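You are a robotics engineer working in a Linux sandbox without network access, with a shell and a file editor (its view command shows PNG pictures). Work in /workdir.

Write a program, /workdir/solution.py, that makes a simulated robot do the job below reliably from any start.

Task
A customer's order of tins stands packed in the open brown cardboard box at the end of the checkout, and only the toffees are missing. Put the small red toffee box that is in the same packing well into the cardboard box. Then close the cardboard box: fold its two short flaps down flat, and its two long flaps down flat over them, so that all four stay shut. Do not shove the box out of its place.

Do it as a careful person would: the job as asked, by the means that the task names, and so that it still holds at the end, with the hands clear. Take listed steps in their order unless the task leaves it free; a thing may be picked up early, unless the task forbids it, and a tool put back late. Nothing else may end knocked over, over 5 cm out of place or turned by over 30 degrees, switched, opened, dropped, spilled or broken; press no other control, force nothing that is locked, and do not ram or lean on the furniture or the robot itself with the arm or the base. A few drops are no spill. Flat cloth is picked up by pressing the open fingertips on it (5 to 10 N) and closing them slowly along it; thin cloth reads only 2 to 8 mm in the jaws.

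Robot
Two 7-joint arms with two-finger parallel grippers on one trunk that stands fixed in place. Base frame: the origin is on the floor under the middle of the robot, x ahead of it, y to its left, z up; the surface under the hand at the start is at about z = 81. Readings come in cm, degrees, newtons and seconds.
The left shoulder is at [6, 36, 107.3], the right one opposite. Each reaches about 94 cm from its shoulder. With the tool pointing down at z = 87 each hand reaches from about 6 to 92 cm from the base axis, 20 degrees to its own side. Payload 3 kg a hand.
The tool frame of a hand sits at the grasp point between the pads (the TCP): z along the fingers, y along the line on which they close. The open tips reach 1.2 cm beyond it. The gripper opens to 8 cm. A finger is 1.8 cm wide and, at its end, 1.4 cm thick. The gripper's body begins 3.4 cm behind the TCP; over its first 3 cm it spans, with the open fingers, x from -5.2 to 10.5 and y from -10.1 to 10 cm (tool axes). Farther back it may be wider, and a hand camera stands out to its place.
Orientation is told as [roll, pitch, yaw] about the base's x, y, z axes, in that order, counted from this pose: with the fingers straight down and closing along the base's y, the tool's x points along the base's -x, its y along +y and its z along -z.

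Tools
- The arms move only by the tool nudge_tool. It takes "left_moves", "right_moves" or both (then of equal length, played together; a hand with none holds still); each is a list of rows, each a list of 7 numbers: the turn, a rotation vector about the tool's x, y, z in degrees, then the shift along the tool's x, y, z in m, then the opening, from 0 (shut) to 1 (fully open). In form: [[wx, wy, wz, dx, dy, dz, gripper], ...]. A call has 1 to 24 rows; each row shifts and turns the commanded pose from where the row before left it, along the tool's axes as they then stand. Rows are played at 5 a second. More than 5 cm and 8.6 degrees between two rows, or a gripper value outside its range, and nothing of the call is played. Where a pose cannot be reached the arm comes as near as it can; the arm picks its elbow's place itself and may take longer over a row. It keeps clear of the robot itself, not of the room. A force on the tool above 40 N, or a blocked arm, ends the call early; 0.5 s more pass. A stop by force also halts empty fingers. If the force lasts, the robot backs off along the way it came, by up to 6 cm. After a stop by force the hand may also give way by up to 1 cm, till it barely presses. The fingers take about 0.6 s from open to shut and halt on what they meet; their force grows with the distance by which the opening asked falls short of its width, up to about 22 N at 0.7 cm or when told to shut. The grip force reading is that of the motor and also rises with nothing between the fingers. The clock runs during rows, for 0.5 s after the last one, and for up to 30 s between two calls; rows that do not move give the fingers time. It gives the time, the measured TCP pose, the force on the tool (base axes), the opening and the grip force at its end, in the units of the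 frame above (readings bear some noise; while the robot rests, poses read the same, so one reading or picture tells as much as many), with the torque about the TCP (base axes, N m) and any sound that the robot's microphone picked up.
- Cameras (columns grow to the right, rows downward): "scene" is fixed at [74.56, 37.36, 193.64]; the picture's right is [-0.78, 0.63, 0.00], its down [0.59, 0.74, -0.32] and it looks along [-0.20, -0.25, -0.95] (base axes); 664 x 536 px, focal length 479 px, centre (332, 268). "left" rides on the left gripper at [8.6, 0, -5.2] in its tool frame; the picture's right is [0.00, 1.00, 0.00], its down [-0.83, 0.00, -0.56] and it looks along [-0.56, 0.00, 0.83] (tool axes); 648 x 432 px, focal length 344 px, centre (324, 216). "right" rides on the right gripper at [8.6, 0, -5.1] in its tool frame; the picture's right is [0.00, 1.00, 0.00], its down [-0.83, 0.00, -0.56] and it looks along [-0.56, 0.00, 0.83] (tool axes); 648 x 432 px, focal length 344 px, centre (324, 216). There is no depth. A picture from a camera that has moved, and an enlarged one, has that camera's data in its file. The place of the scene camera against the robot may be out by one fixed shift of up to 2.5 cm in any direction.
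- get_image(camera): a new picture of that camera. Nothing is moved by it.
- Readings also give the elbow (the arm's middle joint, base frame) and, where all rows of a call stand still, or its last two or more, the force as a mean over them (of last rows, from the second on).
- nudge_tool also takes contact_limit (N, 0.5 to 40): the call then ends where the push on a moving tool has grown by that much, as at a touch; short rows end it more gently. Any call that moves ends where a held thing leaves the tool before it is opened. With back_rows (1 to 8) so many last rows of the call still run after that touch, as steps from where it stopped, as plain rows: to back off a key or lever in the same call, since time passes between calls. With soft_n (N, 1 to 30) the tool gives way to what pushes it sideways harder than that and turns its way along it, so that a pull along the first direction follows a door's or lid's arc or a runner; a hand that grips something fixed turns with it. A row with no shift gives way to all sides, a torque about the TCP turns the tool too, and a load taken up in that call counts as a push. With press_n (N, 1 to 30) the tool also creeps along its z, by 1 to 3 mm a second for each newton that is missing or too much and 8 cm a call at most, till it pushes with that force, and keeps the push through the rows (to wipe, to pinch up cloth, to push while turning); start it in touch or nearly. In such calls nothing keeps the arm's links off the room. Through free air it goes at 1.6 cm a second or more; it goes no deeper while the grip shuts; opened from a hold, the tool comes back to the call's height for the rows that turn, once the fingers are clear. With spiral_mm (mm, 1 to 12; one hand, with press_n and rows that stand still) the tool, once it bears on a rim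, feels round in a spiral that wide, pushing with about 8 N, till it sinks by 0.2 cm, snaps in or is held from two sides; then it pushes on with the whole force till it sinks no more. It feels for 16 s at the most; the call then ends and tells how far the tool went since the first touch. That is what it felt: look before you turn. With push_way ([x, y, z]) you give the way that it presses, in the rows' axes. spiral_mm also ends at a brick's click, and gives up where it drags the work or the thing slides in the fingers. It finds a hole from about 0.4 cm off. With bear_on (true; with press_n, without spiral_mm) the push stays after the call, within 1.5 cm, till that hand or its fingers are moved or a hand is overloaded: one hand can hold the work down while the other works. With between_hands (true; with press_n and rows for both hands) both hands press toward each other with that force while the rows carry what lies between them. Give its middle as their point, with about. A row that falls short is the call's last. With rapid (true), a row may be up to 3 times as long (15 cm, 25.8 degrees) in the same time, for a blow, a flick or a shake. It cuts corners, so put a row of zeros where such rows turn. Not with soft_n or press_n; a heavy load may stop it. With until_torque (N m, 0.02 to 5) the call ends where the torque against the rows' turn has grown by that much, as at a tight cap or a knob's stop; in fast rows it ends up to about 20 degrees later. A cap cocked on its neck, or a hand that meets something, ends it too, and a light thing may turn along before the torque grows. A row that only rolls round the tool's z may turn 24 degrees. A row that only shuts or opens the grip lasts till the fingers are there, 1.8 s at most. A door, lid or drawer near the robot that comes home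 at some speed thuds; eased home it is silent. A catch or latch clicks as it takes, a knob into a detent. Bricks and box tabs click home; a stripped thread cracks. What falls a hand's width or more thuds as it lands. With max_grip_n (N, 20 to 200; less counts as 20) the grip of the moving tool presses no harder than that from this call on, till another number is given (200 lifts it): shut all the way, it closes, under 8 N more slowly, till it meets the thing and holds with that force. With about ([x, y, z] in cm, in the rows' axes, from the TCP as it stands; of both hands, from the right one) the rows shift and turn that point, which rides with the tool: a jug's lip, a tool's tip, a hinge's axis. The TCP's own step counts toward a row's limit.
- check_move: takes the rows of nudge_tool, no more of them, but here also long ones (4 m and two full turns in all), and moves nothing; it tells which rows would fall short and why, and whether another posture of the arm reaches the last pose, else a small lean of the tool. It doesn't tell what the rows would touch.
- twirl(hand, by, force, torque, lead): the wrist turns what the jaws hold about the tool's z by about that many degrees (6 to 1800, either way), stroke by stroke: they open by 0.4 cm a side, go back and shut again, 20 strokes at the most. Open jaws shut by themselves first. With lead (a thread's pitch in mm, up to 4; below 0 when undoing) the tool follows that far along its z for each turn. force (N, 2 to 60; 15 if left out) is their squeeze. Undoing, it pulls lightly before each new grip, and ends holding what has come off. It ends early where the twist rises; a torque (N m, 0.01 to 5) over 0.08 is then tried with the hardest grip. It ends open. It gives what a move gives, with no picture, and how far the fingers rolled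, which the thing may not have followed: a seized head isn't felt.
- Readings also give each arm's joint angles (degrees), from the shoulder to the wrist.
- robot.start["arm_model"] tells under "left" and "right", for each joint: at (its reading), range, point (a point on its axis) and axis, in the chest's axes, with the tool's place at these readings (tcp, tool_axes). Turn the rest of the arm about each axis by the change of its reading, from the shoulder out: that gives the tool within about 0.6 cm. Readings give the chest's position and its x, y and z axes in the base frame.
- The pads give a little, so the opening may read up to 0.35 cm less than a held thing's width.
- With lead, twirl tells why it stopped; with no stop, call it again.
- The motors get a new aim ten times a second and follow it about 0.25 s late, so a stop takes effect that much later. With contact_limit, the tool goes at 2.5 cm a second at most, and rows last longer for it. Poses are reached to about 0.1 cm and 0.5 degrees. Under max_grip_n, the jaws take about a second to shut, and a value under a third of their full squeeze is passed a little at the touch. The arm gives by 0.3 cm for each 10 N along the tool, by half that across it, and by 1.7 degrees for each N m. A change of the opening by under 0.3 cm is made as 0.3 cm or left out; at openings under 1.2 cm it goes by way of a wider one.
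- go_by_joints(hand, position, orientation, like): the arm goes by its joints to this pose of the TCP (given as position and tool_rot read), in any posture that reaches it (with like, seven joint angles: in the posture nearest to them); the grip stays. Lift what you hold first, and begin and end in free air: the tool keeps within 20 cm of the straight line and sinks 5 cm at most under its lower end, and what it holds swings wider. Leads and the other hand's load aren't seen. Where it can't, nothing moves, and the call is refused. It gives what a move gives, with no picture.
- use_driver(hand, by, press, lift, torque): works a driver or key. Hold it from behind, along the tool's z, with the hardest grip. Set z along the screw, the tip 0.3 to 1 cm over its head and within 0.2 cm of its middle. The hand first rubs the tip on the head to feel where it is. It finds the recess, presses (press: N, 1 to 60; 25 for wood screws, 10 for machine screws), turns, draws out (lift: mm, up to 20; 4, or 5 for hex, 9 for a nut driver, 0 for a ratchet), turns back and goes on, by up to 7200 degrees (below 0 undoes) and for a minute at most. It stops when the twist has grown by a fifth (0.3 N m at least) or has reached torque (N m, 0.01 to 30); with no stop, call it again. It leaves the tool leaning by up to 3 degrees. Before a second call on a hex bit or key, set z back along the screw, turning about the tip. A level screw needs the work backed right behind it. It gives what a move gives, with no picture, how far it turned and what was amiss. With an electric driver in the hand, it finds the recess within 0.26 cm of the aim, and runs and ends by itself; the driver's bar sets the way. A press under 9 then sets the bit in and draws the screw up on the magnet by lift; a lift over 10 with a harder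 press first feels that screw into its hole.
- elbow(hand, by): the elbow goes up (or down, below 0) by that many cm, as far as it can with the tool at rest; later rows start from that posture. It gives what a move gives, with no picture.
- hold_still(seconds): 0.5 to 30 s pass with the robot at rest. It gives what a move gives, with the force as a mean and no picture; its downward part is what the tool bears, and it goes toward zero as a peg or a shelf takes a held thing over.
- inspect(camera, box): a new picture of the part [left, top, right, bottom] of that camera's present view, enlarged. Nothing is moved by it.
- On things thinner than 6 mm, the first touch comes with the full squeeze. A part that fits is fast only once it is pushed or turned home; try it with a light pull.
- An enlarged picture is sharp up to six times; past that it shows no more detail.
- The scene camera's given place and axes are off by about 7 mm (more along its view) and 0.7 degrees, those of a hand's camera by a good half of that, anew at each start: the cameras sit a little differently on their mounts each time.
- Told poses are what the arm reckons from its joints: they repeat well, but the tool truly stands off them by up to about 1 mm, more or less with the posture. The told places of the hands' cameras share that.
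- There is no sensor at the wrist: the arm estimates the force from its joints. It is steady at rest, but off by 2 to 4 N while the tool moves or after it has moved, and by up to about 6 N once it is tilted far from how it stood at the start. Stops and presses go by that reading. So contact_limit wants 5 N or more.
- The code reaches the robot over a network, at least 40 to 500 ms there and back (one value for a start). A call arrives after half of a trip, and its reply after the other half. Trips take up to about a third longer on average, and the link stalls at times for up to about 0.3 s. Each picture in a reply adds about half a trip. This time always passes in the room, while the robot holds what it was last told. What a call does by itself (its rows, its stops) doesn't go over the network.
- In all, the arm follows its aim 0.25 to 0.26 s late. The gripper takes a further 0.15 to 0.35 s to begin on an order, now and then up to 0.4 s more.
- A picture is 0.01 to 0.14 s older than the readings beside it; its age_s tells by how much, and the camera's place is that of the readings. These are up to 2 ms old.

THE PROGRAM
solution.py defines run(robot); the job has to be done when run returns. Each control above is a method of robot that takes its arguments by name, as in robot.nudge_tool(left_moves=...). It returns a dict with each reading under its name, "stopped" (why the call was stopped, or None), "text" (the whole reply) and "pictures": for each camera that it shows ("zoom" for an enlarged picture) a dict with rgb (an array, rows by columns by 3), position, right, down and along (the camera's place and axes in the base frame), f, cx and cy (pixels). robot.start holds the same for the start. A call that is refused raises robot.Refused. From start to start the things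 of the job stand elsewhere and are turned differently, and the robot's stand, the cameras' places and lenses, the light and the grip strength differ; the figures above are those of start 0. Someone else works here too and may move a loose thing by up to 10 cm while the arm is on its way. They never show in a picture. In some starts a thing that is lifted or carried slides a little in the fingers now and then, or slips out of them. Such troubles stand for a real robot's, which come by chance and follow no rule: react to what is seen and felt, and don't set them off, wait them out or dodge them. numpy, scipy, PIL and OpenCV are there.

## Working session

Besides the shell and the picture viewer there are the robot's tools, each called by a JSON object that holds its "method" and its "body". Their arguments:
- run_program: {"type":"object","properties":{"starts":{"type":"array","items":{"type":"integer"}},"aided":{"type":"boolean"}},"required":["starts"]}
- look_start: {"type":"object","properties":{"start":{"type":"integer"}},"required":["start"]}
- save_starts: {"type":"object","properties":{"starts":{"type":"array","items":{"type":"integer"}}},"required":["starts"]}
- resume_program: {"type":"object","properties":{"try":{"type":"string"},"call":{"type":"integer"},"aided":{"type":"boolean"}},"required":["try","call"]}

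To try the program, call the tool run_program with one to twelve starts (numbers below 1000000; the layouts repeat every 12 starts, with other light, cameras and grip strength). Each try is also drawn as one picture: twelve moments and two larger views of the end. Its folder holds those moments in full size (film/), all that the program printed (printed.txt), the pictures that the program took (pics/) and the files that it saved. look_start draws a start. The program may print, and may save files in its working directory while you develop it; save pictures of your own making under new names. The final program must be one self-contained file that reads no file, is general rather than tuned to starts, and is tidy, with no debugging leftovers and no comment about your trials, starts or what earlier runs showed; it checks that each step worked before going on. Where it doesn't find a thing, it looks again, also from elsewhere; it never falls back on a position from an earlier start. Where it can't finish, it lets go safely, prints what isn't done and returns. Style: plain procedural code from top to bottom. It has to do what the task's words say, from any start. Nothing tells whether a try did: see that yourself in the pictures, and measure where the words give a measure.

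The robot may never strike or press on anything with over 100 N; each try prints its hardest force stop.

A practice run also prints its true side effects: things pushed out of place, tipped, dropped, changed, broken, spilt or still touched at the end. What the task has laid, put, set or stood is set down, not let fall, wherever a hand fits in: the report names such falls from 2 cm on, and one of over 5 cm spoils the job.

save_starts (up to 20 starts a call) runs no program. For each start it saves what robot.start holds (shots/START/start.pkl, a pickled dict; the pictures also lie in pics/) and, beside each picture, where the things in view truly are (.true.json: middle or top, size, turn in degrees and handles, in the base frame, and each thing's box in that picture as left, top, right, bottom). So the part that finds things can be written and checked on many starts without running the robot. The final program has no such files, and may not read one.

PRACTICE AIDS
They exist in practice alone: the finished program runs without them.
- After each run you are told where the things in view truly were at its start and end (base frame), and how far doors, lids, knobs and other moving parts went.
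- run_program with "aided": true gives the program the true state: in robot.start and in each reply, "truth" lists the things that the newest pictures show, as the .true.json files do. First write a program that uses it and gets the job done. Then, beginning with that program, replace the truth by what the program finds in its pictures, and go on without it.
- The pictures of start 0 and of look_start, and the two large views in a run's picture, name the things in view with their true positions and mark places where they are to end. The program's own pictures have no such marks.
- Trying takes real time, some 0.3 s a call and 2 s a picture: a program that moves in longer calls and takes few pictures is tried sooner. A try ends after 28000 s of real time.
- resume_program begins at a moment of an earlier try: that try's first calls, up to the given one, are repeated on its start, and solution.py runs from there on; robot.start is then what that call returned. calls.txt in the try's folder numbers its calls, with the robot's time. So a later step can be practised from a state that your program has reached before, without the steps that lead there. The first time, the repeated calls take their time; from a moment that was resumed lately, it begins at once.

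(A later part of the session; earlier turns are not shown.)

```bash
cd /workdir && cat dev/parts/a_head.py dev/parts/b_arm.py dev/parts/c_see.py
```

```text
"""Put the toffee box into the open carton, then fold the carton's four flaps shut.

Lengths are in cm and angles in degrees, in the robot's base frame. The carton is held as
[x, y, yaw, four flap angles]; a flap's angle is 0 upright, above 0 outward and -90 when shut.
"""
import itertools

import cv2
import numpy as np
from scipy import ndimage, optimize
from scipy.spatial.transform import Rotation

UP = np.array([0.0, 0.0, 1.0])
DOWN = np.diag([-1.0, 1.0, -1.0])      # tool axes with the fingers straight down
HANDS = ('left', 'right')

COUNTER = 81.0                         # height of the counter
FLOOR = COUNTER + 0.6                  # height of the carton's floor
NEAR, FAR, RIGHT, LEFT = range(4)
FLAP_NAMES = ('near short', 'far short', 'right long', 'left long')
# Each side of the carton: heading of its outward normal, distance from the middle, hinge height, half width.
SIDES = ((180, 18.7, 22.7, 13.4), (0, 18.7, 22.7, 13.4), (-90, 13.7, 23.2, 18.7), (90, 13.7, 23.2, 18.7))
FLAP = 13.8                            # from a flap's hinge to its free edge
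CARD = 0.2                             # half the thickness of the card
SHUT = -90.0
ASIDE = (36.0, 53.0)                   # angles to which a flap may be bent out of an arm's way
TIN = 11.0                             # height of a tin
RIM = 9.0                              # height of the packing well's rim
WELL = 65.0                            # the packing well ends within this distance of the carton's middle
BAGS = np.array([38.0, 8.0, 40.0])     # size of the pack of blue carrier bags
# Middles and half sizes, from the foot of that pack, of the bags, their handles and the sign over them.
RACK = np.array([[[0, 0, 21], [21, 5.5, 21]], [[0, 0, 48], [12, 9, 8]], [[0, 6.5, 64], [10, 10, 12]]])
# Length, width and height of the toffee box in each of its stances.
UPRIGHT, ON_EDGE, FLAT = STANCES = np.array([[8, 3.2, 12], [12, 3.2, 8], [12, 8, 3.2]])
CORNERS = np.array(list(itertools.product((-0.5, 0.5), (-0.5, 0.5), (0, 1))))

TIP = 1.25                             # the fingertips reach this far beyond the TCP
BITE = 2.0                             # the TCP goes this far below the top of the toffee box
DESCENT = 15                           # poses on a way down from over the flaps
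CAMERA = np.array([8.6, 0.0, -5.2])    # a hand's camera in tool axes; it looks 34 degrees back from the fingers
# An arm's joint angles with its hand high and looking at the work.
PARKED = np.array([-5.0, -40.0, -4.0, 94.0, 10.0, 111.0, -42.0])

# Balls [x, y, z, radius] in tool axes that cover the gripper, its camera and the last link.
GRIPPER = np.array([[0, y, z, 2.7] for y in np.linspace(-7.6, 7.6, 7) for z in (-6.3, -9.8)]
                   + [[0, y, -5.1, 1.5] for y in (-8.7, 8.7)] + [[0, y, -12.5, 2.7] for y in (-7, 7)]
                   + [[-3.7, 0, z, 1.9] for z in (-5.5, -7.3)] + [[9.2, 0, -6, 2.2], [6, 0, -7.4, 1.5]]
                   + [[0, 0, z, 4.7] for z in (-13.5, -18.5, -24.2)])
# Balls on the forearm: back from the wrist, sideways along the wrist's axis, radius.
FOREARM = ((0, -0.5, 5.2), (0, 4, 5.2), (0, 8, 5.2), (6, 7.7, 4.7), (12, 6, 4.7), (17, 4, 5),
           (7, 2.5, 4.5), (14, 1, 5), (22, 0, 5.8), (29, 0, 5.8))


class Unfinished(Exception):
    """A step that could not be done."""


# ---------------------------------------------------------------- geometry

def unit(v):
    v = np.asarray(v, float)
    return v / np.linalg.norm(v, axis=-1, keepdims=True)


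def dot(a, b):
    return (a * b).sum(-1, keepdims=True)


def turn(axis, angle):
    """Rotation matrices about the given axes by the given angles."""
    vectors = unit(axis) * np.asarray(angle, float)[..., None]
    return Rotation.from_rotvec(vectors.reshape(-1, 3), degrees=True).as_matrix().reshape(vectors.shape + (3,))


def half_turn(angle):
    """The angle brought within a quarter turn either way, for a thing that looks the same turned end for end."""
    return (angle + 90) % 180 - 90


def grid(*values):
    """Every combination of the values, as one array for each argument."""
    return np.array(list(itertools.product(*values)), float).T


def hinge(carton, k):
    """The middle of a flap's hinge, the outward direction and the direction of the hinge."""
    heading, distance, height, _ = SIDES[k]
    angle = np.radians(carton[2] + heading)
    out = np.array([np.cos(angle), np.sin(angle), 0.0])
    return np.array([carton[0], carton[1], COUNTER + height]) + distance * out, out, np.array([-out[1], out[0], 0.0])


def flap_axes(out, angle):
    """The direction from a flap's hinge to its edge, and the normal of its outer face."""
    angle = np.radians(angle)
    return np.sin(angle) * out + np.cos(angle) * UP, np.cos(angle) * out - np.sin(angle) * UP


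def with_flap(carton, k, angle):
    carton = carton.copy()
    carton[3 + k] = angle
    return carton


def carton_blocks(carton):
    """The walls and flaps as blocks (middle, axes, half sizes)."""
    blocks = []
    for k, (_, _, height, half) in enumerate(SIDES):
        pivot, out, along = hinge(carton, k)
        span, normal = flap_axes(out, carton[3 + k])
        blocks.append((pivot - UP * height / 2, np.column_stack([out, along, UP]),
                       np.array([CARD, half + CARD, height / 2])))
        blocks.append((pivot + span * FLAP / 2, np.column_stack([normal, along, span]),
                       np.array([CARD, half, FLAP / 2])))
    return blocks


def clearance(centres, radii, blocks):
    """The least distance from each set of balls to the blocks."""
    least = np.inf
    for middle, axes, half in blocks:
        beyond = np.abs((centres - middle) @ axes) - half
        least = np.minimum(least, np.linalg.norm(np.maximum(beyond, 0), axis=-1) + np.minimum(beyond.max(-1), 0))
    return (least - radii).min(-1)


# ---------------------------------------------------------------- the arms, reckoned

def arm_model(start, hand):
    model, chest = start['arm_model'][hand], np.array(start['chest position'])
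    u, _, v = np.linalg.svd(np.array(model['tool_axes']).T)
    return {'at': np.array(model['at']), 'range': np.array(model['range']), 'axes': unit(model['axis']),
            'points': np.array(model['point']) + chest, 'tcp': np.array(model['tcp']) + chest, 'tool': u @ v,
            'side': 1 if hand == 'left' else -1}


def forward(arm, joints):
    """For each row of joint angles: the TCP, the tool's axes, and each joint's point and axis."""
    rotation, shift = np.tile(np.eye(3), (len(joints), 1, 1)), np.zeros((len(joints), 3))
    points, axes = [], []
    for i in range(7):
        points.append(rotation @ arm['points'][i] + shift)
        axes.append(rotation @ arm['axes'][i])
        rotation = rotation @ turn(arm['axes'][i], joints[:, i] - arm['at'][i])
        shift = points[-1] - rotation @ arm['points'][i]
    return rotation @ arm['tcp'] + shift, rotation @ arm['tool'], np.stack(points, 1), np.stack(axes, 1)


def follow(arm, joints, position, rotation, rounds):
    """Bring the joints to the poses by the least change, as the arm does. Also tells which got there."""
    for done in range(rounds + 1):
        tcp, tool, points, axes = forward(arm, joints)
        error = np.hstack([(position - tcp) / 100,
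                           Rotation.from_matrix(rotation @ tool.transpose(0, 2, 1)).as_rotvec()])
        if done == rounds or np.abs(error).max() < 2e-4:
            break
        slopes = np.concatenate([np.cross(axes, (tcp[:, None] - points) / 100), axes], 2)
        damped = slopes.transpose(0, 2, 1) @ slopes + 1e-4 * np.eye(6)
        step = np.degrees(slopes @ np.linalg.solve(damped, error[..., None]))[..., 0]
        joints = joints + step / np.maximum(1, np.abs(step).max(1, keepdims=True) / 20)
    inside = ((joints > arm['range'][:, 0] + 4) & (joints < arm['range'][:, 1] - 4)).all(1)
    return joints, (np.abs(error).max(1) < 2e-3) & inside & (joints[:, 3] > 34)


def posture(arm, position, rotation, swivel):
    """Elbow-up joint angles for the poses, the elbow swung sideways by about the swivel."""
    way = position - arm['points'][0]
    joints = np.tile([0.0, 25, 0, 75, 0, 70, 0], (len(position), 1))
    joints[:, 0] = -arm['side'] * np.degrees(np.arctan2(way[:, 1], way[:, 0])) - swivel
    joints[:, 2] = swivel
    _, tool, _, axes = forward(arm, joints)
    roll = dot(Rotation.from_matrix(rotation @ tool.transpose(0, 2, 1)).as_rotvec(degrees=True), axes[:, 6])[:, 0]
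    lowest = arm['range'][6].mean() - 180
    joints[:, 6] = (roll - lowest) % 360 + lowest
    return follow(arm, joints, position, rotation, 20)


def arm_balls(arm, joints, extra):
    """Middles and radii of balls that cover the arm, with the extra ones given in tool axes."""
    tcp, tool, points, axes = forward(arm, joints)
    ahead, inward = -arm['side'] * axes[:, 4], -arm['side'] * axes[:, 5]
    links = [(points[:, 4] - back * ahead + aside * inward, radius) for back, aside, radius in FOREARM]
    links += [(points[:, 3] + aside * axes[:, 3], 5.8) for aside in (-5.5, 0, 5.5)]
    on_tool = np.vstack([GRIPPER, *extra])
    centres = np.concatenate([tcp[:, None] + on_tool[:, :3] @ tool.transpose(0, 2, 1),
                              np.stack([centre for centre, _ in links], 1)], 1)
    return centres, np.r_[on_tool[:, 3], [radius for _, radius in links]]


def finger_balls(width):
    return np.array([[0, side * (width / 2 + aside), z, 1.1]
                     for side in (-1, 1) for aside, z in ((0.6, 0.2), (1.5, -2.2))])


def lean_to_reach(arm, position, rotation):
    """Lean the tool away from the shoulder just as far as the arm needs to reach each position."""
    shoulder = arm['points'][0]
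    axis = np.cross(position - shoulder, UP)
    low, high = np.zeros(position.shape[:-1]), np.full(position.shape[:-1], 64.0)

    def too_far(lean):
        z = (turn(axis, lean) @ rotation)[..., 2]
        way = position - 20.7 * z - shoulder
        return np.linalg.norm(way - 8.8 * unit(way - dot(way, z) * z), axis=-1) > 71.1

    needed = too_far(low)
    for _ in range(7):
        middle = (low + high) / 2
        far = too_far(middle)
        low, high = np.where(far, middle, low), np.where(far, high, middle)
    lean = np.where(needed, high, 0.0)
    return turn(axis, lean) @ rotation, lean


def raised(arm, position, heights):
    """The points at these heights over each position, drawn toward the shoulder where they are out of reach."""
    way = position[:, None, :2] - arm['points'][0, :2]
    rise = np.broadcast_to(heights, (len(position), np.shape(heights)[-1]))[..., None] - arm['points'][0, 2]
    reach = np.maximum(np.linalg.norm(position - arm['points'][0], axis=1), 88.0)[:, None, None]
    way = way * np.minimum(1, np.sqrt(reach ** 2 - rise ** 2) / np.linalg.norm(way, axis=-1, keepdims=True))
    return arm['points'][0] + np.concatenate([way, rise], -1)


def rehearse(arm, positions, rotations, swivel, blocks, extras):
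    """Reckon many paths of the tool (path, step, ...) with the blocks and extra balls of each step.

    Gives the joint angles at each path's start and its least clearance, -inf where the arm cannot follow it.
    """
    first, good = posture(arm, positions[:, 0], rotations[:, 0], swivel)
    joints, room = first.copy(), np.where(good, np.inf, -np.inf)
    for step in range(positions.shape[1]):
        live = np.flatnonzero(room > -3)
        if len(live):
            joints[live], good = follow(arm, joints[live], positions[live, step], rotations[live, step], 5)
            gap = clearance(*arm_balls(arm, joints[live], extras[step]), blocks[step])
            room[live] = np.where(good, np.minimum(room[live], gap), -np.inf)
    return first, room


# ---------------------------------------------------------------- the arms, moved

def other(hand):
    return HANDS[hand == HANDS[0]]


def tool_pose(job, hand):
    reading = job['reading']
    rotation = Rotation.from_euler('xyz', reading[hand + '_tool_rot'], degrees=True).as_matrix() @ DOWN
    return np.array(reading[hand + '_position']), rotation


def joints_now(job, hand):
    return np.array(job['reading'][hand + '_joint angles'])


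def holding(job, hand):
    shut = job['opening'][hand] == 0 and hand in job['holds']
    return shut and abs(job['reading'][hand + '_width'] - job['holds'][hand]['width']) < 0.6


def obstacles(job):
    carton = job['carton']
    if carton is None:
        return []
    axes = turn(UP, carton[2])
    tins = [(np.r_[carton[:2], 0] + axes @ middle, axes, half) for middle, half in job['tins']]
    return carton_blocks(carton) + tins + job['rack'] + job['rims']


def move(job, hand, positions, rotations, step=3.0, **limits):
    """Take the tool through the poses in rows no longer than the step. Gives why it was stopped, or None."""
    position, rotation = tool_pose(job, hand)
    rows = []
    for goal, goal_rotation in zip(positions, rotations):
        spin = Rotation.from_matrix(rotation.T @ goal_rotation).as_rotvec(degrees=True)
        count = int(np.ceil(max(np.linalg.norm(goal - position) / step, np.linalg.norm(spin) / 6, 0.1)))
        for _ in range(count):
            shift = rotation.T @ (goal - position) / count / 100
            rows.append([*(spin / count).tolist(), *shift.tolist(), job['opening'][hand]])
            rotation = rotation @ Rotation.from_rotvec(spin / count, degrees=True).as_matrix()
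        position = goal
    for first in range(0, len(rows), 24):
        job['reading'] = job['robot'].nudge_tool(**{hand + '_moves': rows[first:first + 24]}, **limits)
        if job['reading']['stopped']:
            note(job, '  stop', hand)  # DEV
            return job['reading']['stopped']
    return None


def set_grip(job, hand, width, **limits):
    job['opening'][hand] = float(width) / 8
    rows = [[0, 0, 0, 0, 0, 0, job['opening'][hand]]] * 4
    job['reading'] = job['robot'].nudge_tool(**{hand + '_moves': rows}, **limits)


def check_hold(job, hand):
    """Tell whether the hand has the toffee box. If not, its fingers open."""
    if holding(job, hand):
        return True
    if job['opening'][hand] == 0:
        print(f'The {hand} hand has missed or lost the toffee box.')
    if job['opening'][hand] < 1:
        set_grip(job, hand, 8)
    return False


def take_hold(job, hand):
    set_grip(job, hand, 0, max_grip_n=20)
    return check_hold(job, hand)


def open_wide(job, hand):
    """Open the fingers to their very stop, which a stroke may miss by a hair."""
    widest = max(job['robot'].start[name + '_width'] for name in HANDS)
    for width in np.linspace(5.5, 0, 14):
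        if job['reading'][hand + '_width'] < widest - 0.005:
            set_grip(job, hand, width)
            set_grip(job, hand, 8)


def retrace(job, hand, positions, rotations):
    """Go back to the start of a path from wherever on it the tool is, also after a stop or two."""
    for _ in range(3):
        here = max(1, int(np.argmin(np.linalg.norm(positions - tool_pose(job, hand)[0], axis=1))))
        if not move(job, hand, positions[:here][::-1], rotations[:here][::-1]):
            return
    raise Unfinished(f'the {hand} hand was stopped on its way back')


def go(job, hand, joints, splits=2):
    """Drive the arm to these joint angles; where the robot finds no way, in shorter stretches and at last by rows."""
    way = np.linspace(joints_now(job, hand), joints, 5)
    tcp, tool, _, _ = forward(job['arms'][hand], way[1:])
    angles = Rotation.from_matrix(tool[-1] @ DOWN).as_euler('xyz', degrees=True)
    try:
        job['reading'] = job['robot'].go_by_joints(hand=hand, position=tcp[-1].tolist(), orientation=angles.tolist(),
                                                   like=joints.tolist())
    except job['robot'].Refused:
        note(job, ' refused', hand, splits, way[0], joints)  # DEV
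        if not splits:
            return move(job, hand, tcp, tool)
        return go(job, hand, way[2], splits - 1) or go(job, hand, joints, splits - 1)
    if np.abs(joints_now(job, hand) - joints).max() > 10: note(job, ' posture', hand, joints, joints_now(job, hand))  # DEV
    return job['reading']['stopped']


def travel(job, hand, joints):
    """Go to these joint angles, in an arch if that leaves more room. Gives why it was stopped, or None."""
    arm, now = job['arms'][hand], joints_now(job, hand)
    if np.abs(joints - now).max() < 3:
        return None
    extra = [job['holds'][hand]['balls'] if holding(job, hand) else finger_balls(job['reading'][hand + '_width'])]
    best, most = None, -np.inf
    for lift in (0, 10, 20, 30):
        via = (now + joints) / 2 - lift * np.eye(7)[1]
        way = np.vstack([np.linspace(now, via, 13)[1:], np.linspace(via, joints, 13)[:-1]])
        room = min(4.0, clearance(*arm_balls(arm, way, extra), obstacles(job)).min())
        if room > most + 0.3:
            best, most = [via, joints] if lift else [joints], room
    if len(best) > 1 or most < 3: note(job, ' travel', hand, len(best), round(most, 1))  # DEV
    for goal in best:
        stopped = go(job, hand, goal)
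        if stopped:
            return stopped
    return None


def bring(job, hand, joints):
    if travel(job, hand, joints) and travel(job, hand, joints):
        raise Unfinished(f'the way of the {hand} arm is blocked')


# ---------------------------------------------------------------- seeing

def photograph(job, name):
    picture = job['robot'].get_image(camera=name)['pictures'][name]
    job.setdefault('_pics', {})[name] = picture  # DEV
    return develop(picture, name)


def develop(picture, name):
    """A picture's camera data, with maps of how much warmer and bluer than grey, and redder than card, each pixel is.

    One more map tells how plainly a pixel shows the work: little in glare, and not at all behind the open fingers.
    """
    rgb, centre = picture['rgb'].astype(np.float32), np.array([picture['cx'], picture['cy']]) - 0.5
    light = np.log(cv2.GaussianBlur(rgb, (0, 0), 0.8) + 4)
    tints = light[..., :2] - light[..., 1:]
    grey = (np.abs(tints).sum(-1) < 0.23) & (light[..., 1] > np.log(40)) & (light[..., 1] < np.log(235))
    tints = tints - (np.median(tints[grey], axis=0) if grey.mean() > 0.1 else 0)
    warm, red = tints.sum(-1), tints[..., 0] - np.abs(tints[..., 1])
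    card = (warm > 0.35) & (np.abs(red) < 0.25)
    red = red - (np.median(red[card]) + 0.04 if card.mean() > 0.06 else 0)
    down, right = (np.indices(grey.shape) - centre[::-1, None, None]) / picture['f']
    fingers = (down > 0.28) & (np.abs(right) > 0.35) & (name in HANDS)
    view = {key: np.array(picture[key], float) for key in ('position', 'right', 'down', 'along', 'f')}
    return {**view, 'name': name, 'centre': centre, 'tone': np.sqrt(cv2.GaussianBlur(rgb, (0, 0), 0.6)),
            'warm': warm, 'red': red, 'blue': -tints[..., 1],
            'plain': np.float32(np.where(light.min(-1) > np.log(215), 0.4, 1) * ~fingers)}


def project(view, points):
    way = points - view['position']
    depth = np.maximum(way @ view['along'], 1.0)[..., None]
    return view['centre'] + view['f'] * np.stack([way @ view['right'], way @ view['down']], -1) / depth


def sight(view, pixels, height):
    """Where the lines of sight through the pixels meet the level at this height."""
    slopes = (np.asarray(pixels, float) - view['centre']) / view['f']
    rays = view['along'] + slopes[..., :1] * view['right'] + slopes[..., 1:] * view['down']
    return view['position'] + rays * (height - view['position'][2]) / np.minimum(rays[..., 2:], -1e-3)


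def pixels_of(mask):
    return np.argwhere(mask)[:, ::-1]


def patches(mask, least):
    """The connected parts of a mask that have at least so many pixels, the largest first."""
    labels, _ = ndimage.label(mask)
    sizes = np.bincount(labels.ravel())[1:]
    return [labels == i + 1 for i in np.argsort(-sizes) if sizes[i] >= least]


def shadow(view, faces):
    """The pixels that the faces cover."""
    mask = np.zeros(view['warm'].shape, np.uint8)
    for corners in np.round(project(view, faces) * 8).astype(np.int32):
        cv2.fillConvexPoly(mask, corners, 1, shift=3)
    return mask > 0


def sample(image, pixels):
    return cv2.remap(np.float32(image), np.float32(pixels), None, cv2.INTER_LINEAR, borderMode=cv2.BORDER_REPLICATE)


def find_edges(view, mask, covered, pixels, normals, reach):
    """From points on the rim of the covered pixels, search along the normals for a sharp edge with the mask inside it.

    Gives which points lie on the rim, which of these found an edge, and the distances.
    """
    steps = np.arange(-reach - 7, reach + 7.1, 0.5)
    sides = sample(covered, pixels[:, None] + np.array([-2.5, 2.5])[:, None] * normals[:, None])
    outward = np.sign(sides[:, 0] - sides[:, 1])
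    in_picture = ((pixels > 6) & (pixels < np.array(mask.shape[::-1]) - 7)).all(1)
    on_rim = (np.abs(sides[:, 0] - sides[:, 1]) > 0.9) & in_picture
    lines = pixels[:, None] + (outward[:, None] * steps)[..., None] * normals[:, None]
    inside = ndimage.uniform_filter1d(sample(mask, lines), 9)
    leaving = np.clip(inside[:, 4:-24] - inside[:, 22:-6], 0, 1)
    colours = sample(view['tone'], lines)
    sharpness = np.linalg.norm(colours[:, 16:-12] - colours[:, 12:-16], axis=-1)
    strength = leaving * sharpness / (1 + (steps[14:-14] / reach) ** 2)
    return on_rim, on_rim & (strength.max(1) > 0.1), outward * steps[14:-14][strength.argmax(1)]


def fit_outline(views, masks, faces_of, guess, spread, reaches):
    """Adjust the numbers that place a thing's faces until its outline lies on the edges around each view's mask.

    The spread tells how far each number may be from its guess. Each camera may be a little out of place, too.
    Gives the numbers, the cameras' shifts, and the share of the outline that fits.
    """
    count = len(guess)
    spread = np.r_[spread, np.repeat([1.8 if view['name'] == 'scene' else 0.4 for view in views], 3)]
    first = np.r_[guess, np.zeros(3 * len(views))]
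    share = np.linspace(0.08, 0.92, 10)[:, None, None, None]

    def outlines(numbers):
        faces = faces_of(numbers[:count])
        points = faces * share + np.roll(faces, 1, 1) * (1 - share)
        return np.array([project(view, points - shift) for view, shift in zip(views, numbers[count:].reshape(-1, 3))])

    numbers = first
    for reach in reaches:
        pixels = outlines(numbers)
        normals = np.broadcast_to(unit((pixels[:, -1:] - pixels[:, :1])[..., ::-1] * [1, -1] + 1e-9), pixels.shape)
        faces = faces_of(numbers[:count])
        on_rim, found, misses = np.concatenate([
            find_edges(view, mask, shadow(view, faces - shift), p.reshape(-1, 2), n.reshape(-1, 2), reach)
            for view, mask, shift, p, n in zip(views, masks, numbers[count:].reshape(-1, 3), pixels, normals)], axis=1)
        found = found > 0
        slopes = np.stack([dot(outlines(numbers + nudge) - pixels, normals).ravel()[found] * 100
                           for nudge in np.diag(spread / 100)], 1)
        misses, change = misses[found], np.zeros(len(numbers))
        for tolerance in np.geomspace(reach, max(1, reach / 5), 5):
            weights = 0.04 / (1 + ((misses - slopes @ change) / tolerance) ** 2)
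            change = np.linalg.solve(slopes.T * weights @ slopes + np.eye(len(numbers)),
                                     slopes.T * weights @ misses - (numbers - first) / spread)
        numbers = numbers + change * spread
    fitting = np.abs(misses - slopes @ change) < 2.5
    return numbers[:count], numbers[count:].reshape(-1, 3), fitting.sum() / max(on_rim.sum(), 20)


def carton_faces(carton):
    faces = []
    for k, (_, _, height, half) in enumerate(SIDES):
        pivot, out, along = hinge(carton, k)
        end = half * along
        for way, outside in ((-height * UP, CARD * out), (FLAP * flap_axes(out, carton[3 + k])[0], 0)):
            faces.append(pivot + outside + np.array([-end, end, way + end, way - end]))
    return np.array(faces + [np.vstack([faces[2 * NEAR][2:], faces[2 * FAR][2:]])])


def card_mask(view):
    """The largest patch of the colour of card, with what it encloses."""
    found = patches(ndimage.binary_opening((view['warm'] > 0.28) & (view['red'] < 0.15)), 2000)
    return ndimage.binary_fill_holes(found[0]) if found else np.zeros(view['warm'].shape, bool)


def guess_carton(view, mask):
    """A rough place for the open carton, from its outline as seen from above."""
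    points = sight(view, pixels_of(mask), COUNTER + SIDES[NEAR][2] + FLAP)[:, :2]
    middle, (length, width), yaw = cv2.minAreaRect(points.astype(np.float32))
    return np.array([*middle, (yaw + 90 * (width > length) + 90) % 180 - 90, 0, 0, 0, 0])


def fit_carton(views, masks, guess):
    """Fit the carton, then try each flap at every angle: one that is far from its guess would go unnoticed."""
    for again in (False, True):
        carton, shifts, share = fit_outline(views, masks, carton_faces, guess,
                                            spread=[5, 5, 10, 10, 10, 10, 10], reaches=(30, 20, 10, 6, 4, 4))
        guess = carton
        for k in range(4):
            angles = np.r_[guess[3 + k], np.arange(SHUT, 61, 10)]
            wrong = [sum((shadow(view, carton_faces(with_flap(guess, k, angle)) - shift) != mask).sum()
                         for view, mask, shift in zip(views, masks, shifts)) for angle in angles]
            if min(wrong) < wrong[0] - 400:
                guess = with_flap(guess, k, angles[np.argmin(wrong)])
        if again or (guess == carton).all():
            return carton, shifts, share
```

```bash
cd /workdir && cat dev/parts/c_see2.py dev/parts/c_see3.py dev/parts/d_plan.py
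```

```text
def hidden_by(view, carton, point):
    """The pixels in which the carton would hide something at this point."""
    faces = carton_faces(carton)
    normals = np.cross(faces[:, 1] - faces[:, 0], faces[:, 2] - faces[:, 0])
    between = (dot(normals, view['position'] - faces[:, 0]) * dot(normals, point - faces[:, 0]))[:, 0] < 0
    ahead = ((faces - view['position']) @ view['along']).min(1) > 2
    return shadow(view, faces[between & ahead])


def in_carton(carton, point):
    local = (point[:2] - carton[:2]) @ turn(UP, carton[2])[:2, :2]
    return bool((np.abs(local) < [SIDES[FAR][1], SIDES[LEFT][1]]).all())


def window(view, carton, point):
    """A small picture of the 30 cm around the point: where it shows the toffee box, and where it could show it at all.

    The red has to be a fair share of the strongest, which mirror images are not. It is joined with the cream
    that touches it, and closed over lettering and glare.
    """
    scale = 96 * max((point - view['position']) @ view['along'], 10) / (30 * view['f'])
    corner = 47.5 - scale * project(view, point)
    card = ndimage.maximum_filter(shadow(view, carton_faces(carton)), 21)
    visible = view['plain'] * ~hidden_by(view, carton, point)
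    layers = np.dstack([view['red'], view['warm'] * ~card, view['tone'][..., 0], visible])
    cutting = cv2.warpAffine(layers, np.column_stack([np.eye(2) * scale, corner]), (96, 96))
    redness, warmth, tone, known = cv2.split(cutting)
    redness = redness * ndimage.binary_dilation(known > 0, iterations=4)
    strong = ndimage.binary_opening(redness > np.clip(0.35 * redness.max(), 0.16, 0.32))
    red, strength = np.zeros((96, 96), np.float32), 0
    for patch in patches(ndimage.binary_dilation(strong, iterations=2), 60):
        level = np.percentile(redness[patch & strong], 80)
        if level > 0.22:
            cream = ndimage.binary_opening((warmth > 0.25) & (tone > np.median(tone[patch & strong])))
            whole = ndimage.binary_propagation(patch, mask=patch | cream) & (strong | cream)
            cv2.fillConvexPoly(red, cv2.convexHull(np.int32(pixels_of(whole))), 1)
            strength = min(1, level / 0.4)
            break
    return {**view, 'f': view['f'] * scale, 'centre': view['centre'] * scale + corner,
            'red': red, 'known': np.maximum(known, red), 'strength': strength}


def match(windows, place, size, base):
    """How well a box of this size, standing at [x, y, yaw], explains the red in the windows, from 0 to 1.

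    Its sides count less than its top, as they bear pale labels. A mere speck of red never matches well.
    """
    corners = np.r_[place[:2], base] + (CORNERS * size) @ turn(UP, place[2]).T
    both, either = 0.0, 50.0
    for view in windows:
        whole, top = np.zeros((2, 96, 96), np.uint8)
        pixels = np.int32(project(view, corners) * 16)
        cv2.fillConvexPoly(whole, cv2.convexHull(pixels), 255, cv2.LINE_AA, 4)
        cv2.fillConvexPoly(top, cv2.convexHull(pixels[CORNERS[:, 2] > 0]), 255, cv2.LINE_AA, 4)
        both += (whole * view['red']).sum() / 255
        either += view['red'].sum() + ((0.3 * whole + 0.7 * top) * (view['known'] - view['red'])).sum() / 255
    return both / either * max(view['strength'] for view in windows)


def fit_toffees(views, carton, point, size, yaws):
    """The best fit of the toffee box in this stance, searched from the point with each of the yaws."""
    windows = [window(view, carton, point) for view in views]
    base = FLOOR if in_carton(carton, point) else COUNTER
    fits = []
    for yaw in yaws:
        first = np.r_[point[:2], yaw]
        simplex = first + np.vstack([np.diag([2, 2, 25]), [-1, -1, -15]])
        options = {'initial_simplex': simplex, 'xatol': 0.2, 'fatol': 0.002, 'maxfev': 120}
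        fits.append(optimize.minimize(lambda place: -match(windows, place, size, base), first,
                                      method='Nelder-Mead', options=options))
    best = min(fits, key=lambda fit: fit.fun)
    return {'top': np.r_[best.x[:2], base + size[2]], 'yaw': best.x[2], 'size': size, 'match': -best.fun}


def find_toffees(views, carton, stances):
    """The best fit of the toffee box, in one of the stances, to a red patch in the packing well, or None."""
    fits = []
    for size in stances:
        seeds = []
        for view in views:
            red = ndimage.binary_closing(ndimage.binary_opening(view['red'] > 0.22), iterations=3)
            for patch in patches(red, 60)[:6]:
                seed = sight(view, pixels_of(patch).mean(0), COUNTER + 0.7 * size[2])
                in_well = seed[0] > 25 and np.linalg.norm(seed[:2] - carton[:2]) < WELL
                if in_well and all(np.linalg.norm(seed - old) > 4 for old in seeds):
                    seeds.append(seed)
        fits += [fit_toffees(views, carton, seed, size, (0, 60, 120)) for seed in seeds]
    return max((fit for fit in fits if fit['match'] > 0.5), key=lambda fit: fit['match'], default=None)


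def has_fallen(toffees):
    return toffees['size'][2] < UPRIGHT[2]


def is_flat(toffees):
    return toffees['size'][2] == FLAT[2]


def find_rack(views, carton):
    """Blocks for the rack of carrier bags, placed where its pack of bags covers the most blue and the least else."""
    axes = turn(UP, carton[2])
    gains = [np.where(view['blue'] > 0.4, 1, -0.25 * ~shadow(view, carton_faces(carton)))[::4, ::4] for view in views]

    def misfit(place):
        corners, total = np.r_[place, COUNTER + 1] + (CORNERS * BAGS) @ axes.T, 0
        for view, gain in zip(views, gains):
            outline = cv2.convexHull(np.int32(project(view, corners)))
            total -= (gain * cv2.fillConvexPoly(np.zeros(gain.shape, np.uint8), outline, 1, shift=2)).sum()
        return total

    place = optimize.brute(misfit, (slice(30, 100, 5), slice(-90, 90, 5)))
    if misfit(place) > -200:
        return []
    away = [1, np.sign(place[1] - carton[1]), 1]
    return [(np.r_[place, COUNTER] + axes @ (middle * away), axes, half) for middle, half in RACK]


def find_tins(view, carton):
    """Middles and half sizes, in the carton's axes, of whatever is not card in a view into it from above."""
    axes, middle = turn(UP, carton[2]), np.r_[carton[:2], 0]
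    inside = CORNERS[[0, 2, 6, 4]] * [2 * SIDES[FAR][1] - 2, 2 * SIDES[LEFT][1] - 2, 0] + (FLOOR + TIN) * UP
    within = shadow(view, [middle + inside @ axes.T])
    lids = within & (view['warm'] < np.median(view['warm'][within]) - 0.25)
    tins = []
    for patch in patches(ndimage.binary_opening(lids, iterations=3), 300):
        points = (sight(view, pixels_of(patch), FLOOR + TIN) - middle) @ axes
        low, high = points.min(0) - TIN * UP, points.max(0)
        tins.append(((low + high) / 2, (high - low) / 2))
    return tins
# ---------------------------------------------------------------- plans

def best_of(score, **arrays):
    best = int(np.argmax(score))
    return {'score': score[best], **{name: values[best] for name, values in arrays.items()}}


def room_along(job, hand, positions, rotations, swivel, *extra):
    """Rehearse paths during which nothing but this arm moves."""
    steps = positions.shape[1]
    return rehearse(job['arms'][hand], positions, rotations, swivel, [obstacles(job)] * steps, [extra] * steps)


def plan_lookout(job, hand, point):
    """The handiest posture in which the hand's camera looks straight down on the point."""
    yaw, swivel = grid(range(0, 360, 30), (-40, 0, 40))
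    rotations = turn(UP, yaw) @ turn([0, 1, 0], 34) @ DOWN
    positions = np.r_[point[:2], COUNTER + 60] - rotations @ CAMERA
    joints, room = room_along(job, hand, positions[:, None], rotations[:, None], swivel, finger_balls(8))
    score = np.minimum(room, 4) - 0.01 * np.abs(joints - PARKED).sum(1)
    return {'hand': hand, **best_of(score, room=room, joints=joints)}


def way_down(arm, position, rotation, slant):
    """Paths from over the flaps down to the poses, leaning only where the height calls for it."""
    rises = np.linspace(1, 0, DESCENT) * (COUNTER + 52 - position[:, 2:])
    positions = raised(arm, position, position[:, 2:] + rises) + np.minimum(rises, 26)[..., None] * slant
    rotations, lean = lean_to_reach(arm, positions, rotation[:, None])
    return positions, rotations, lean[:, -1] == 0


def hold_on(size, tilt):
    """How the hand holds the toffee box, with the tool tilted about the line of the pads.

    The height is the TCP's over the foot of the box; the balls cover the box and the fingers as they let go.
    """
    height, release, radius = max(size[2] - BITE, TIP + 0.7), min(size[1] + 2.3, 8), min(size) / 2
    centres = grid(*[np.linspace(-1, 1, 4) * (length / 2 - radius) for length in size]).T + (size[2] / 2 - height) * UP
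    centres = np.unique(centres, axis=0) @ turn([0, 1, 0], tilt) @ DOWN
    balls = np.vstack([np.column_stack([centres, np.full(len(centres), radius + 0.3)]), finger_balls(release)])
    return {'tilt': tilt, 'height': height, 'width': size[1], 'release': release, 'balls': balls}


def floor_spots(carton):
    x, y = grid((-6, -3, 0, 3), (-3, 0, 3))
    return np.array([carton[0], carton[1], FLOOR]) + np.column_stack([x, y, 0 * x]) @ turn(UP, carton[2]).T


def spot_beside(carton, point):
    """A spot on the counter, on the point's side of the carton and a hand's room away from its wall."""
    axes = turn(UP, carton[2])
    middle = np.array([carton[0], carton[1], COUNTER])
    return middle + axes @ [-7, np.copysign(SIDES[LEFT][1] + 17, (point - middle) @ axes[:, 1]), 0]


def toward_room(carton, point):
    """The direction across the carton from the point to the roomy spot; it shrinks to nothing abreast of that spot."""
    across = turn(UP, carton[2])[:, 1]
    return np.clip((spot_beside(carton, point) - point) @ across / 5, -1, 1) * across


def rims(carton, toffees, slack):
    """Blocks for the near and far rim of the packing well, taken to be this far beyond what is seen to lie in it."""
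    axes, middle = turn(UP, carton[2]), np.r_[carton[:2], COUNTER]
    corners = (toffees['top'] + (CORNERS * toffees['size']) @ turn(UP, toffees['yaw']).T - middle) @ axes[:, 0]
    return [(middle + side * (max(*side * corners, SIDES[FAR][1] + 5) + slack + 10) * axes[:, 0],
             axes, np.array([10, 80, RIM])) for side in (-1, 1) if has_fallen(toffees)]


def plan_pick(job, hand, toffees, hold):
    """The roomiest way down to the toffee box.

    Next to a wall, the tool cants away from it; the sway is the shift that tips the box on its foot to that cant.
    """
    arm = job['arms'][hand]
    flip, cant, swivel = grid((0, 180), [0] if is_flat(toffees) else (0, -8, 8, -15, 15), (-60, -30, 0, 30, 60))
    canted = turn(UP, half_turn(toffees['yaw']) + flip) @ turn([1, 0, 0], cant)
    position = np.tile(np.r_[toffees['top'][:2], COUNTER + hold['height']], (len(flip), 1))
    slant = 0.14 * toward_room(job['carton'], toffees['top'])
    positions, rotations, upright = way_down(arm, position, canted @ turn([0, 1, 0], hold['tilt']) @ DOWN, slant)
    joints, room = room_along(job, hand, positions, rotations, swivel, finger_balls(8), hold['balls'])
    room = np.where(upright, room, -np.inf)
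    score = (np.minimum(room, 3) + 0.05 * np.minimum(room, 6) - 0.04 * np.abs(cant) - 0.004 * np.abs(swivel)
             - 0.002 * np.abs(joints[:, 6] + 20))
    sway = hold['height'] * canted[:, :, 2] * [1, 1, 0]
    return {'hand': hand, 'hold': hold,
            **best_of(score, room=room, joints=joints, positions=positions, rotations=rotations, cant=cant, sway=sway)}


def plan_set_down(job, hand, hold, spots):
    """The roomiest way to stand the held box on one of the spots."""
    arm = job['arms'][hand]
    spot, yaw, swivel = grid(range(len(spots)), range(0, 360, 30), (-40, 0, 40))
    rotation = turn(UP, job['carton'][2] + yaw) @ turn([0, 1, 0], hold['tilt']) @ DOWN
    positions, rotations, upright = way_down(arm, spots[spot.astype(int)] + hold['height'] * UP, rotation, 0)
    if not upright.any():
        return {'score': -np.inf, 'room': -np.inf}
    positions, rotations, swivel = positions[upright], rotations[upright], swivel[upright]
    joints, room = room_along(job, hand, positions, rotations, swivel, hold['balls'])
    score = np.minimum(room, 3) + 0.1 * np.minimum(room, 6) - 0.002 * np.abs(swivel) - 0.001 * np.abs(joints[:, 6] + 20)
    return best_of(score, room=room, joints=joints, positions=positions, rotations=rotations)


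def plan_packing(job, toffees):
    """Choose the hand that packs the toffee box, its hold on it, and how far the near flap has to be out of the way.

    A box that lies flat cannot be taken in that hold, so the other hand picks it up for the packer.
    """
    options = []
    for aside in [job['carton'][3 + NEAR]] + [angle for angle in ASIDE if angle > job['carton'][3 + NEAR] + 8]:
        then = {**job, 'carton': with_flap(job['carton'], NEAR, aside)}
        for tilt, hand in itertools.product((0, -18, 18), HANDS):
            if is_flat(toffees):
                hold = hold_on(UPRIGHT, tilt)
                pick = plan_pick(then, other(hand), toffees, hold_on(FLAT, -25))
            else:
                hold = hold_on(toffees['size'], tilt)
                pick = plan_pick(then, hand, toffees, hold)
            if pick['room'] > 0.5:
                room = min(pick['room'], plan_set_down(then, hand, hold, floor_spots(job['carton']))['room'])
                options.append({'hand': hand, 'hold': hold, 'pick': pick, 'aside': aside, 'room': room,
                                'score': min(room, 3) - 0.03 * abs(pick['cant']) - 0.01 * aside})
                if room > 2.2 and not pick['cant']:
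                    return options[-1]
        if any(option['room'] > 2.2 for option in options):
            break
    return max(options, key=lambda option: option['score'], default={'room': -np.inf})


def plan_meeting(job, hand, size, axes, hold):
    """The handiest straight way to this hold on the toffee box, as it hovers over the carton with these axes."""
    swivel = np.arange(-60, 61, 15)
    middle = np.array([job['carton'][0] - 14, job['carton'][1] / 2, COUNTER + 54])
    way = middle + (hold['height'] - size[2] / 2 + np.linspace(12, 0, 5))[:, None] * axes[:, 2]
    positions = np.tile(way, (len(swivel), 1, 1))
    rotations = np.tile(axes @ turn([0, 1, 0], hold['tilt']) @ DOWN, (len(swivel), len(way), 1, 1))
    joints, room = room_along(job, hand, positions, rotations, swivel, hold['balls'])
    score = np.minimum(room, 3) - 0.002 * np.abs(joints - PARKED).sum(1)
    return best_of(score, room=room, joints=joints, positions=positions, rotations=rotations)


def plan_slide(job, hand, toffees, spot):
    """The roomiest way to put the fingertips on the toffee box and slide it to the spot.

    The path has a way down, two legs of sliding with their corner on the robot's side, and a way up.
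    """
    arm, axes = job['arms'][hand], turn(UP, job['carton'][2])
    yaw, tilt, swivel = grid(range(0, 360, 30), (0, -15, 15, -28, 28), (-40, 0, 40))
    rotation = axes @ turn(UP, yaw) @ turn([0, 1, 0], tilt) @ DOWN
    roomward = toward_room(job['carton'], toffees['top'])
    position = np.tile(toffees['top'] + TIP * UP + 2.4 * is_flat(toffees) * roomward, (len(yaw), 1))
    down, down_rotations, upright = way_down(arm, position, rotation, 0.14 * roomward)
    legs = (spot - toffees['top']) @ axes
    shares = np.clip(np.linspace(0.25, 2, 8)[:, None] - [legs[0] > 0, legs[0] <= 0, 2], 0, 1)
    along = position[:, None] + shares * legs @ axes.T
    up, up_rotations, _ = way_down(arm, along[:, -1], rotation, 0)
    positions = np.concatenate([down, along, up[:, ::-1]], 1)
    rotations = np.concatenate([down_rotations, np.repeat(rotation[:, None], len(shares), 1), up_rotations[:, ::-1]], 1)
    joints, room = room_along(job, hand, positions, rotations, swivel, finger_balls(4))
    room = np.where(upright, room, -np.inf)
    score = np.minimum(room, 3) - 0.03 * np.abs(tilt - 5) - 0.004 * np.abs(swivel) - 0.002 * np.abs(joints[:, 6] + 20)
    return {'hand': hand, **best_of(score, room=room, joints=joints, positions=positions, rotations=rotations)}


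def flap_touch(carton, k, angle, sense, offset, rotations):
    """TCP positions at which the open hand, astride the flap, turns it outward (sense 1) or inward (-1).

    The hinder finger does the work: with its tip where it points at the flap's face, else with its pad on the edge.
    """
    pivot, out, along = hinge(carton, k)
    span, normal = flap_axes(out, angle)
    x, y, z = rotations[..., 0], rotations[..., 1], rotations[..., 2]
    push = sense * np.cross(z, along)
    overlap = 1.8
    on_edge = dot(z, sense * normal) < 0
    contact = pivot + offset[:, None] * along + np.where(on_edge, FLAP, FLAP - overlap) * span - sense * CARD * normal
    return contact + 4 * np.sign(dot(push, y)) * y - 0.9 * dot(push, x) * x - np.where(on_edge, TIP - overlap, TIP) * z


def plan_swing(job, hand, k, goal):
    """The roomiest way for this hand to push a flap round to the goal angle.

    The path has five poses on the way in, then the arc, which begins a little behind the flap, and five on the way out.
    """
    arm, carton = job['arms'][hand], job['carton']
    begin = carton[3 + k]
    sense = np.sign(goal - begin)
    _, out, along = hinge(carton, k)
    offset, roll, swivel = grid(np.linspace(-0.8, 0.8, 9) * SIDES[k][3], (-90, 90), (-35, 0, 35))
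    upright = turn(UP, carton[2] + SIDES[k][0] + roll) @ DOWN
    angles = np.r_[begin - 8 * sense, np.linspace(begin, goal, int(abs(goal - begin) / 9) + 2)]
    positions, rotations, wanted = [], [], []
    for angle in angles:
        # A flap that leans outward is scooped up from below, since a level push would only wedge it.
        wanted.append(turn(along, max(0, min(angle, begin) - 18) if sense < 0 else 0) @ upright)
        rotation = wanted[-1]
        for _ in range(4):
            rotation, _ = lean_to_reach(arm, flap_touch(carton, k, angle, sense, offset, rotation), wanted[-1])
        positions.append(flap_touch(carton, k, angle, sense, offset, rotation))
        rotations.append(rotation)
    entry, end = positions[0] - 4.5 * rotations[0][..., 2], positions[-1]
    way_in = raised(arm, entry, entry[:, 2:] + np.linspace(1, 0, 5) * (COUNTER + 49 - entry[:, 2:]))
    way_out = raised(arm, end, end[:, 2:] + np.linspace(0.2, 1, 5) * (COUNTER + 49 - end[:, 2:]))
    positions = np.concatenate([way_in, np.stack(positions, 1), way_out], 1)
    rotations = np.concatenate([lean_to_reach(arm, way_in[:, :4], wanted[0][:, None])[0], rotations[0][:, None],
                                np.stack(rotations, 1), lean_to_reach(arm, way_out, upright[:, None])[0]], 1)
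    angles = np.r_[[begin] * 6, angles[1:], [goal] * 5]
    blocks = [obstacles({**job, 'carton': with_flap(carton, k, angle)}) for angle in angles]
    extras = [[finger_balls(8)]] * 5 + [[]] * (len(blocks) - 5)
    joints, room = rehearse(arm, positions, rotations, swivel, blocks, extras)
    lean = np.degrees(np.arccos(np.clip(-rotations[:, 5, 2, 2], -1, 1)))
    score = (np.minimum(room, 2.5) - 0.02 * lean - 0.04 * np.abs(offset) - 0.002 * np.abs(swivel)
             - 0.002 * np.abs(joints[:, 6] + 20))
    return {'hand': hand, 'angles': angles,
            **best_of(score, room=room, joints=joints, positions=positions, rotations=rotations)}
```

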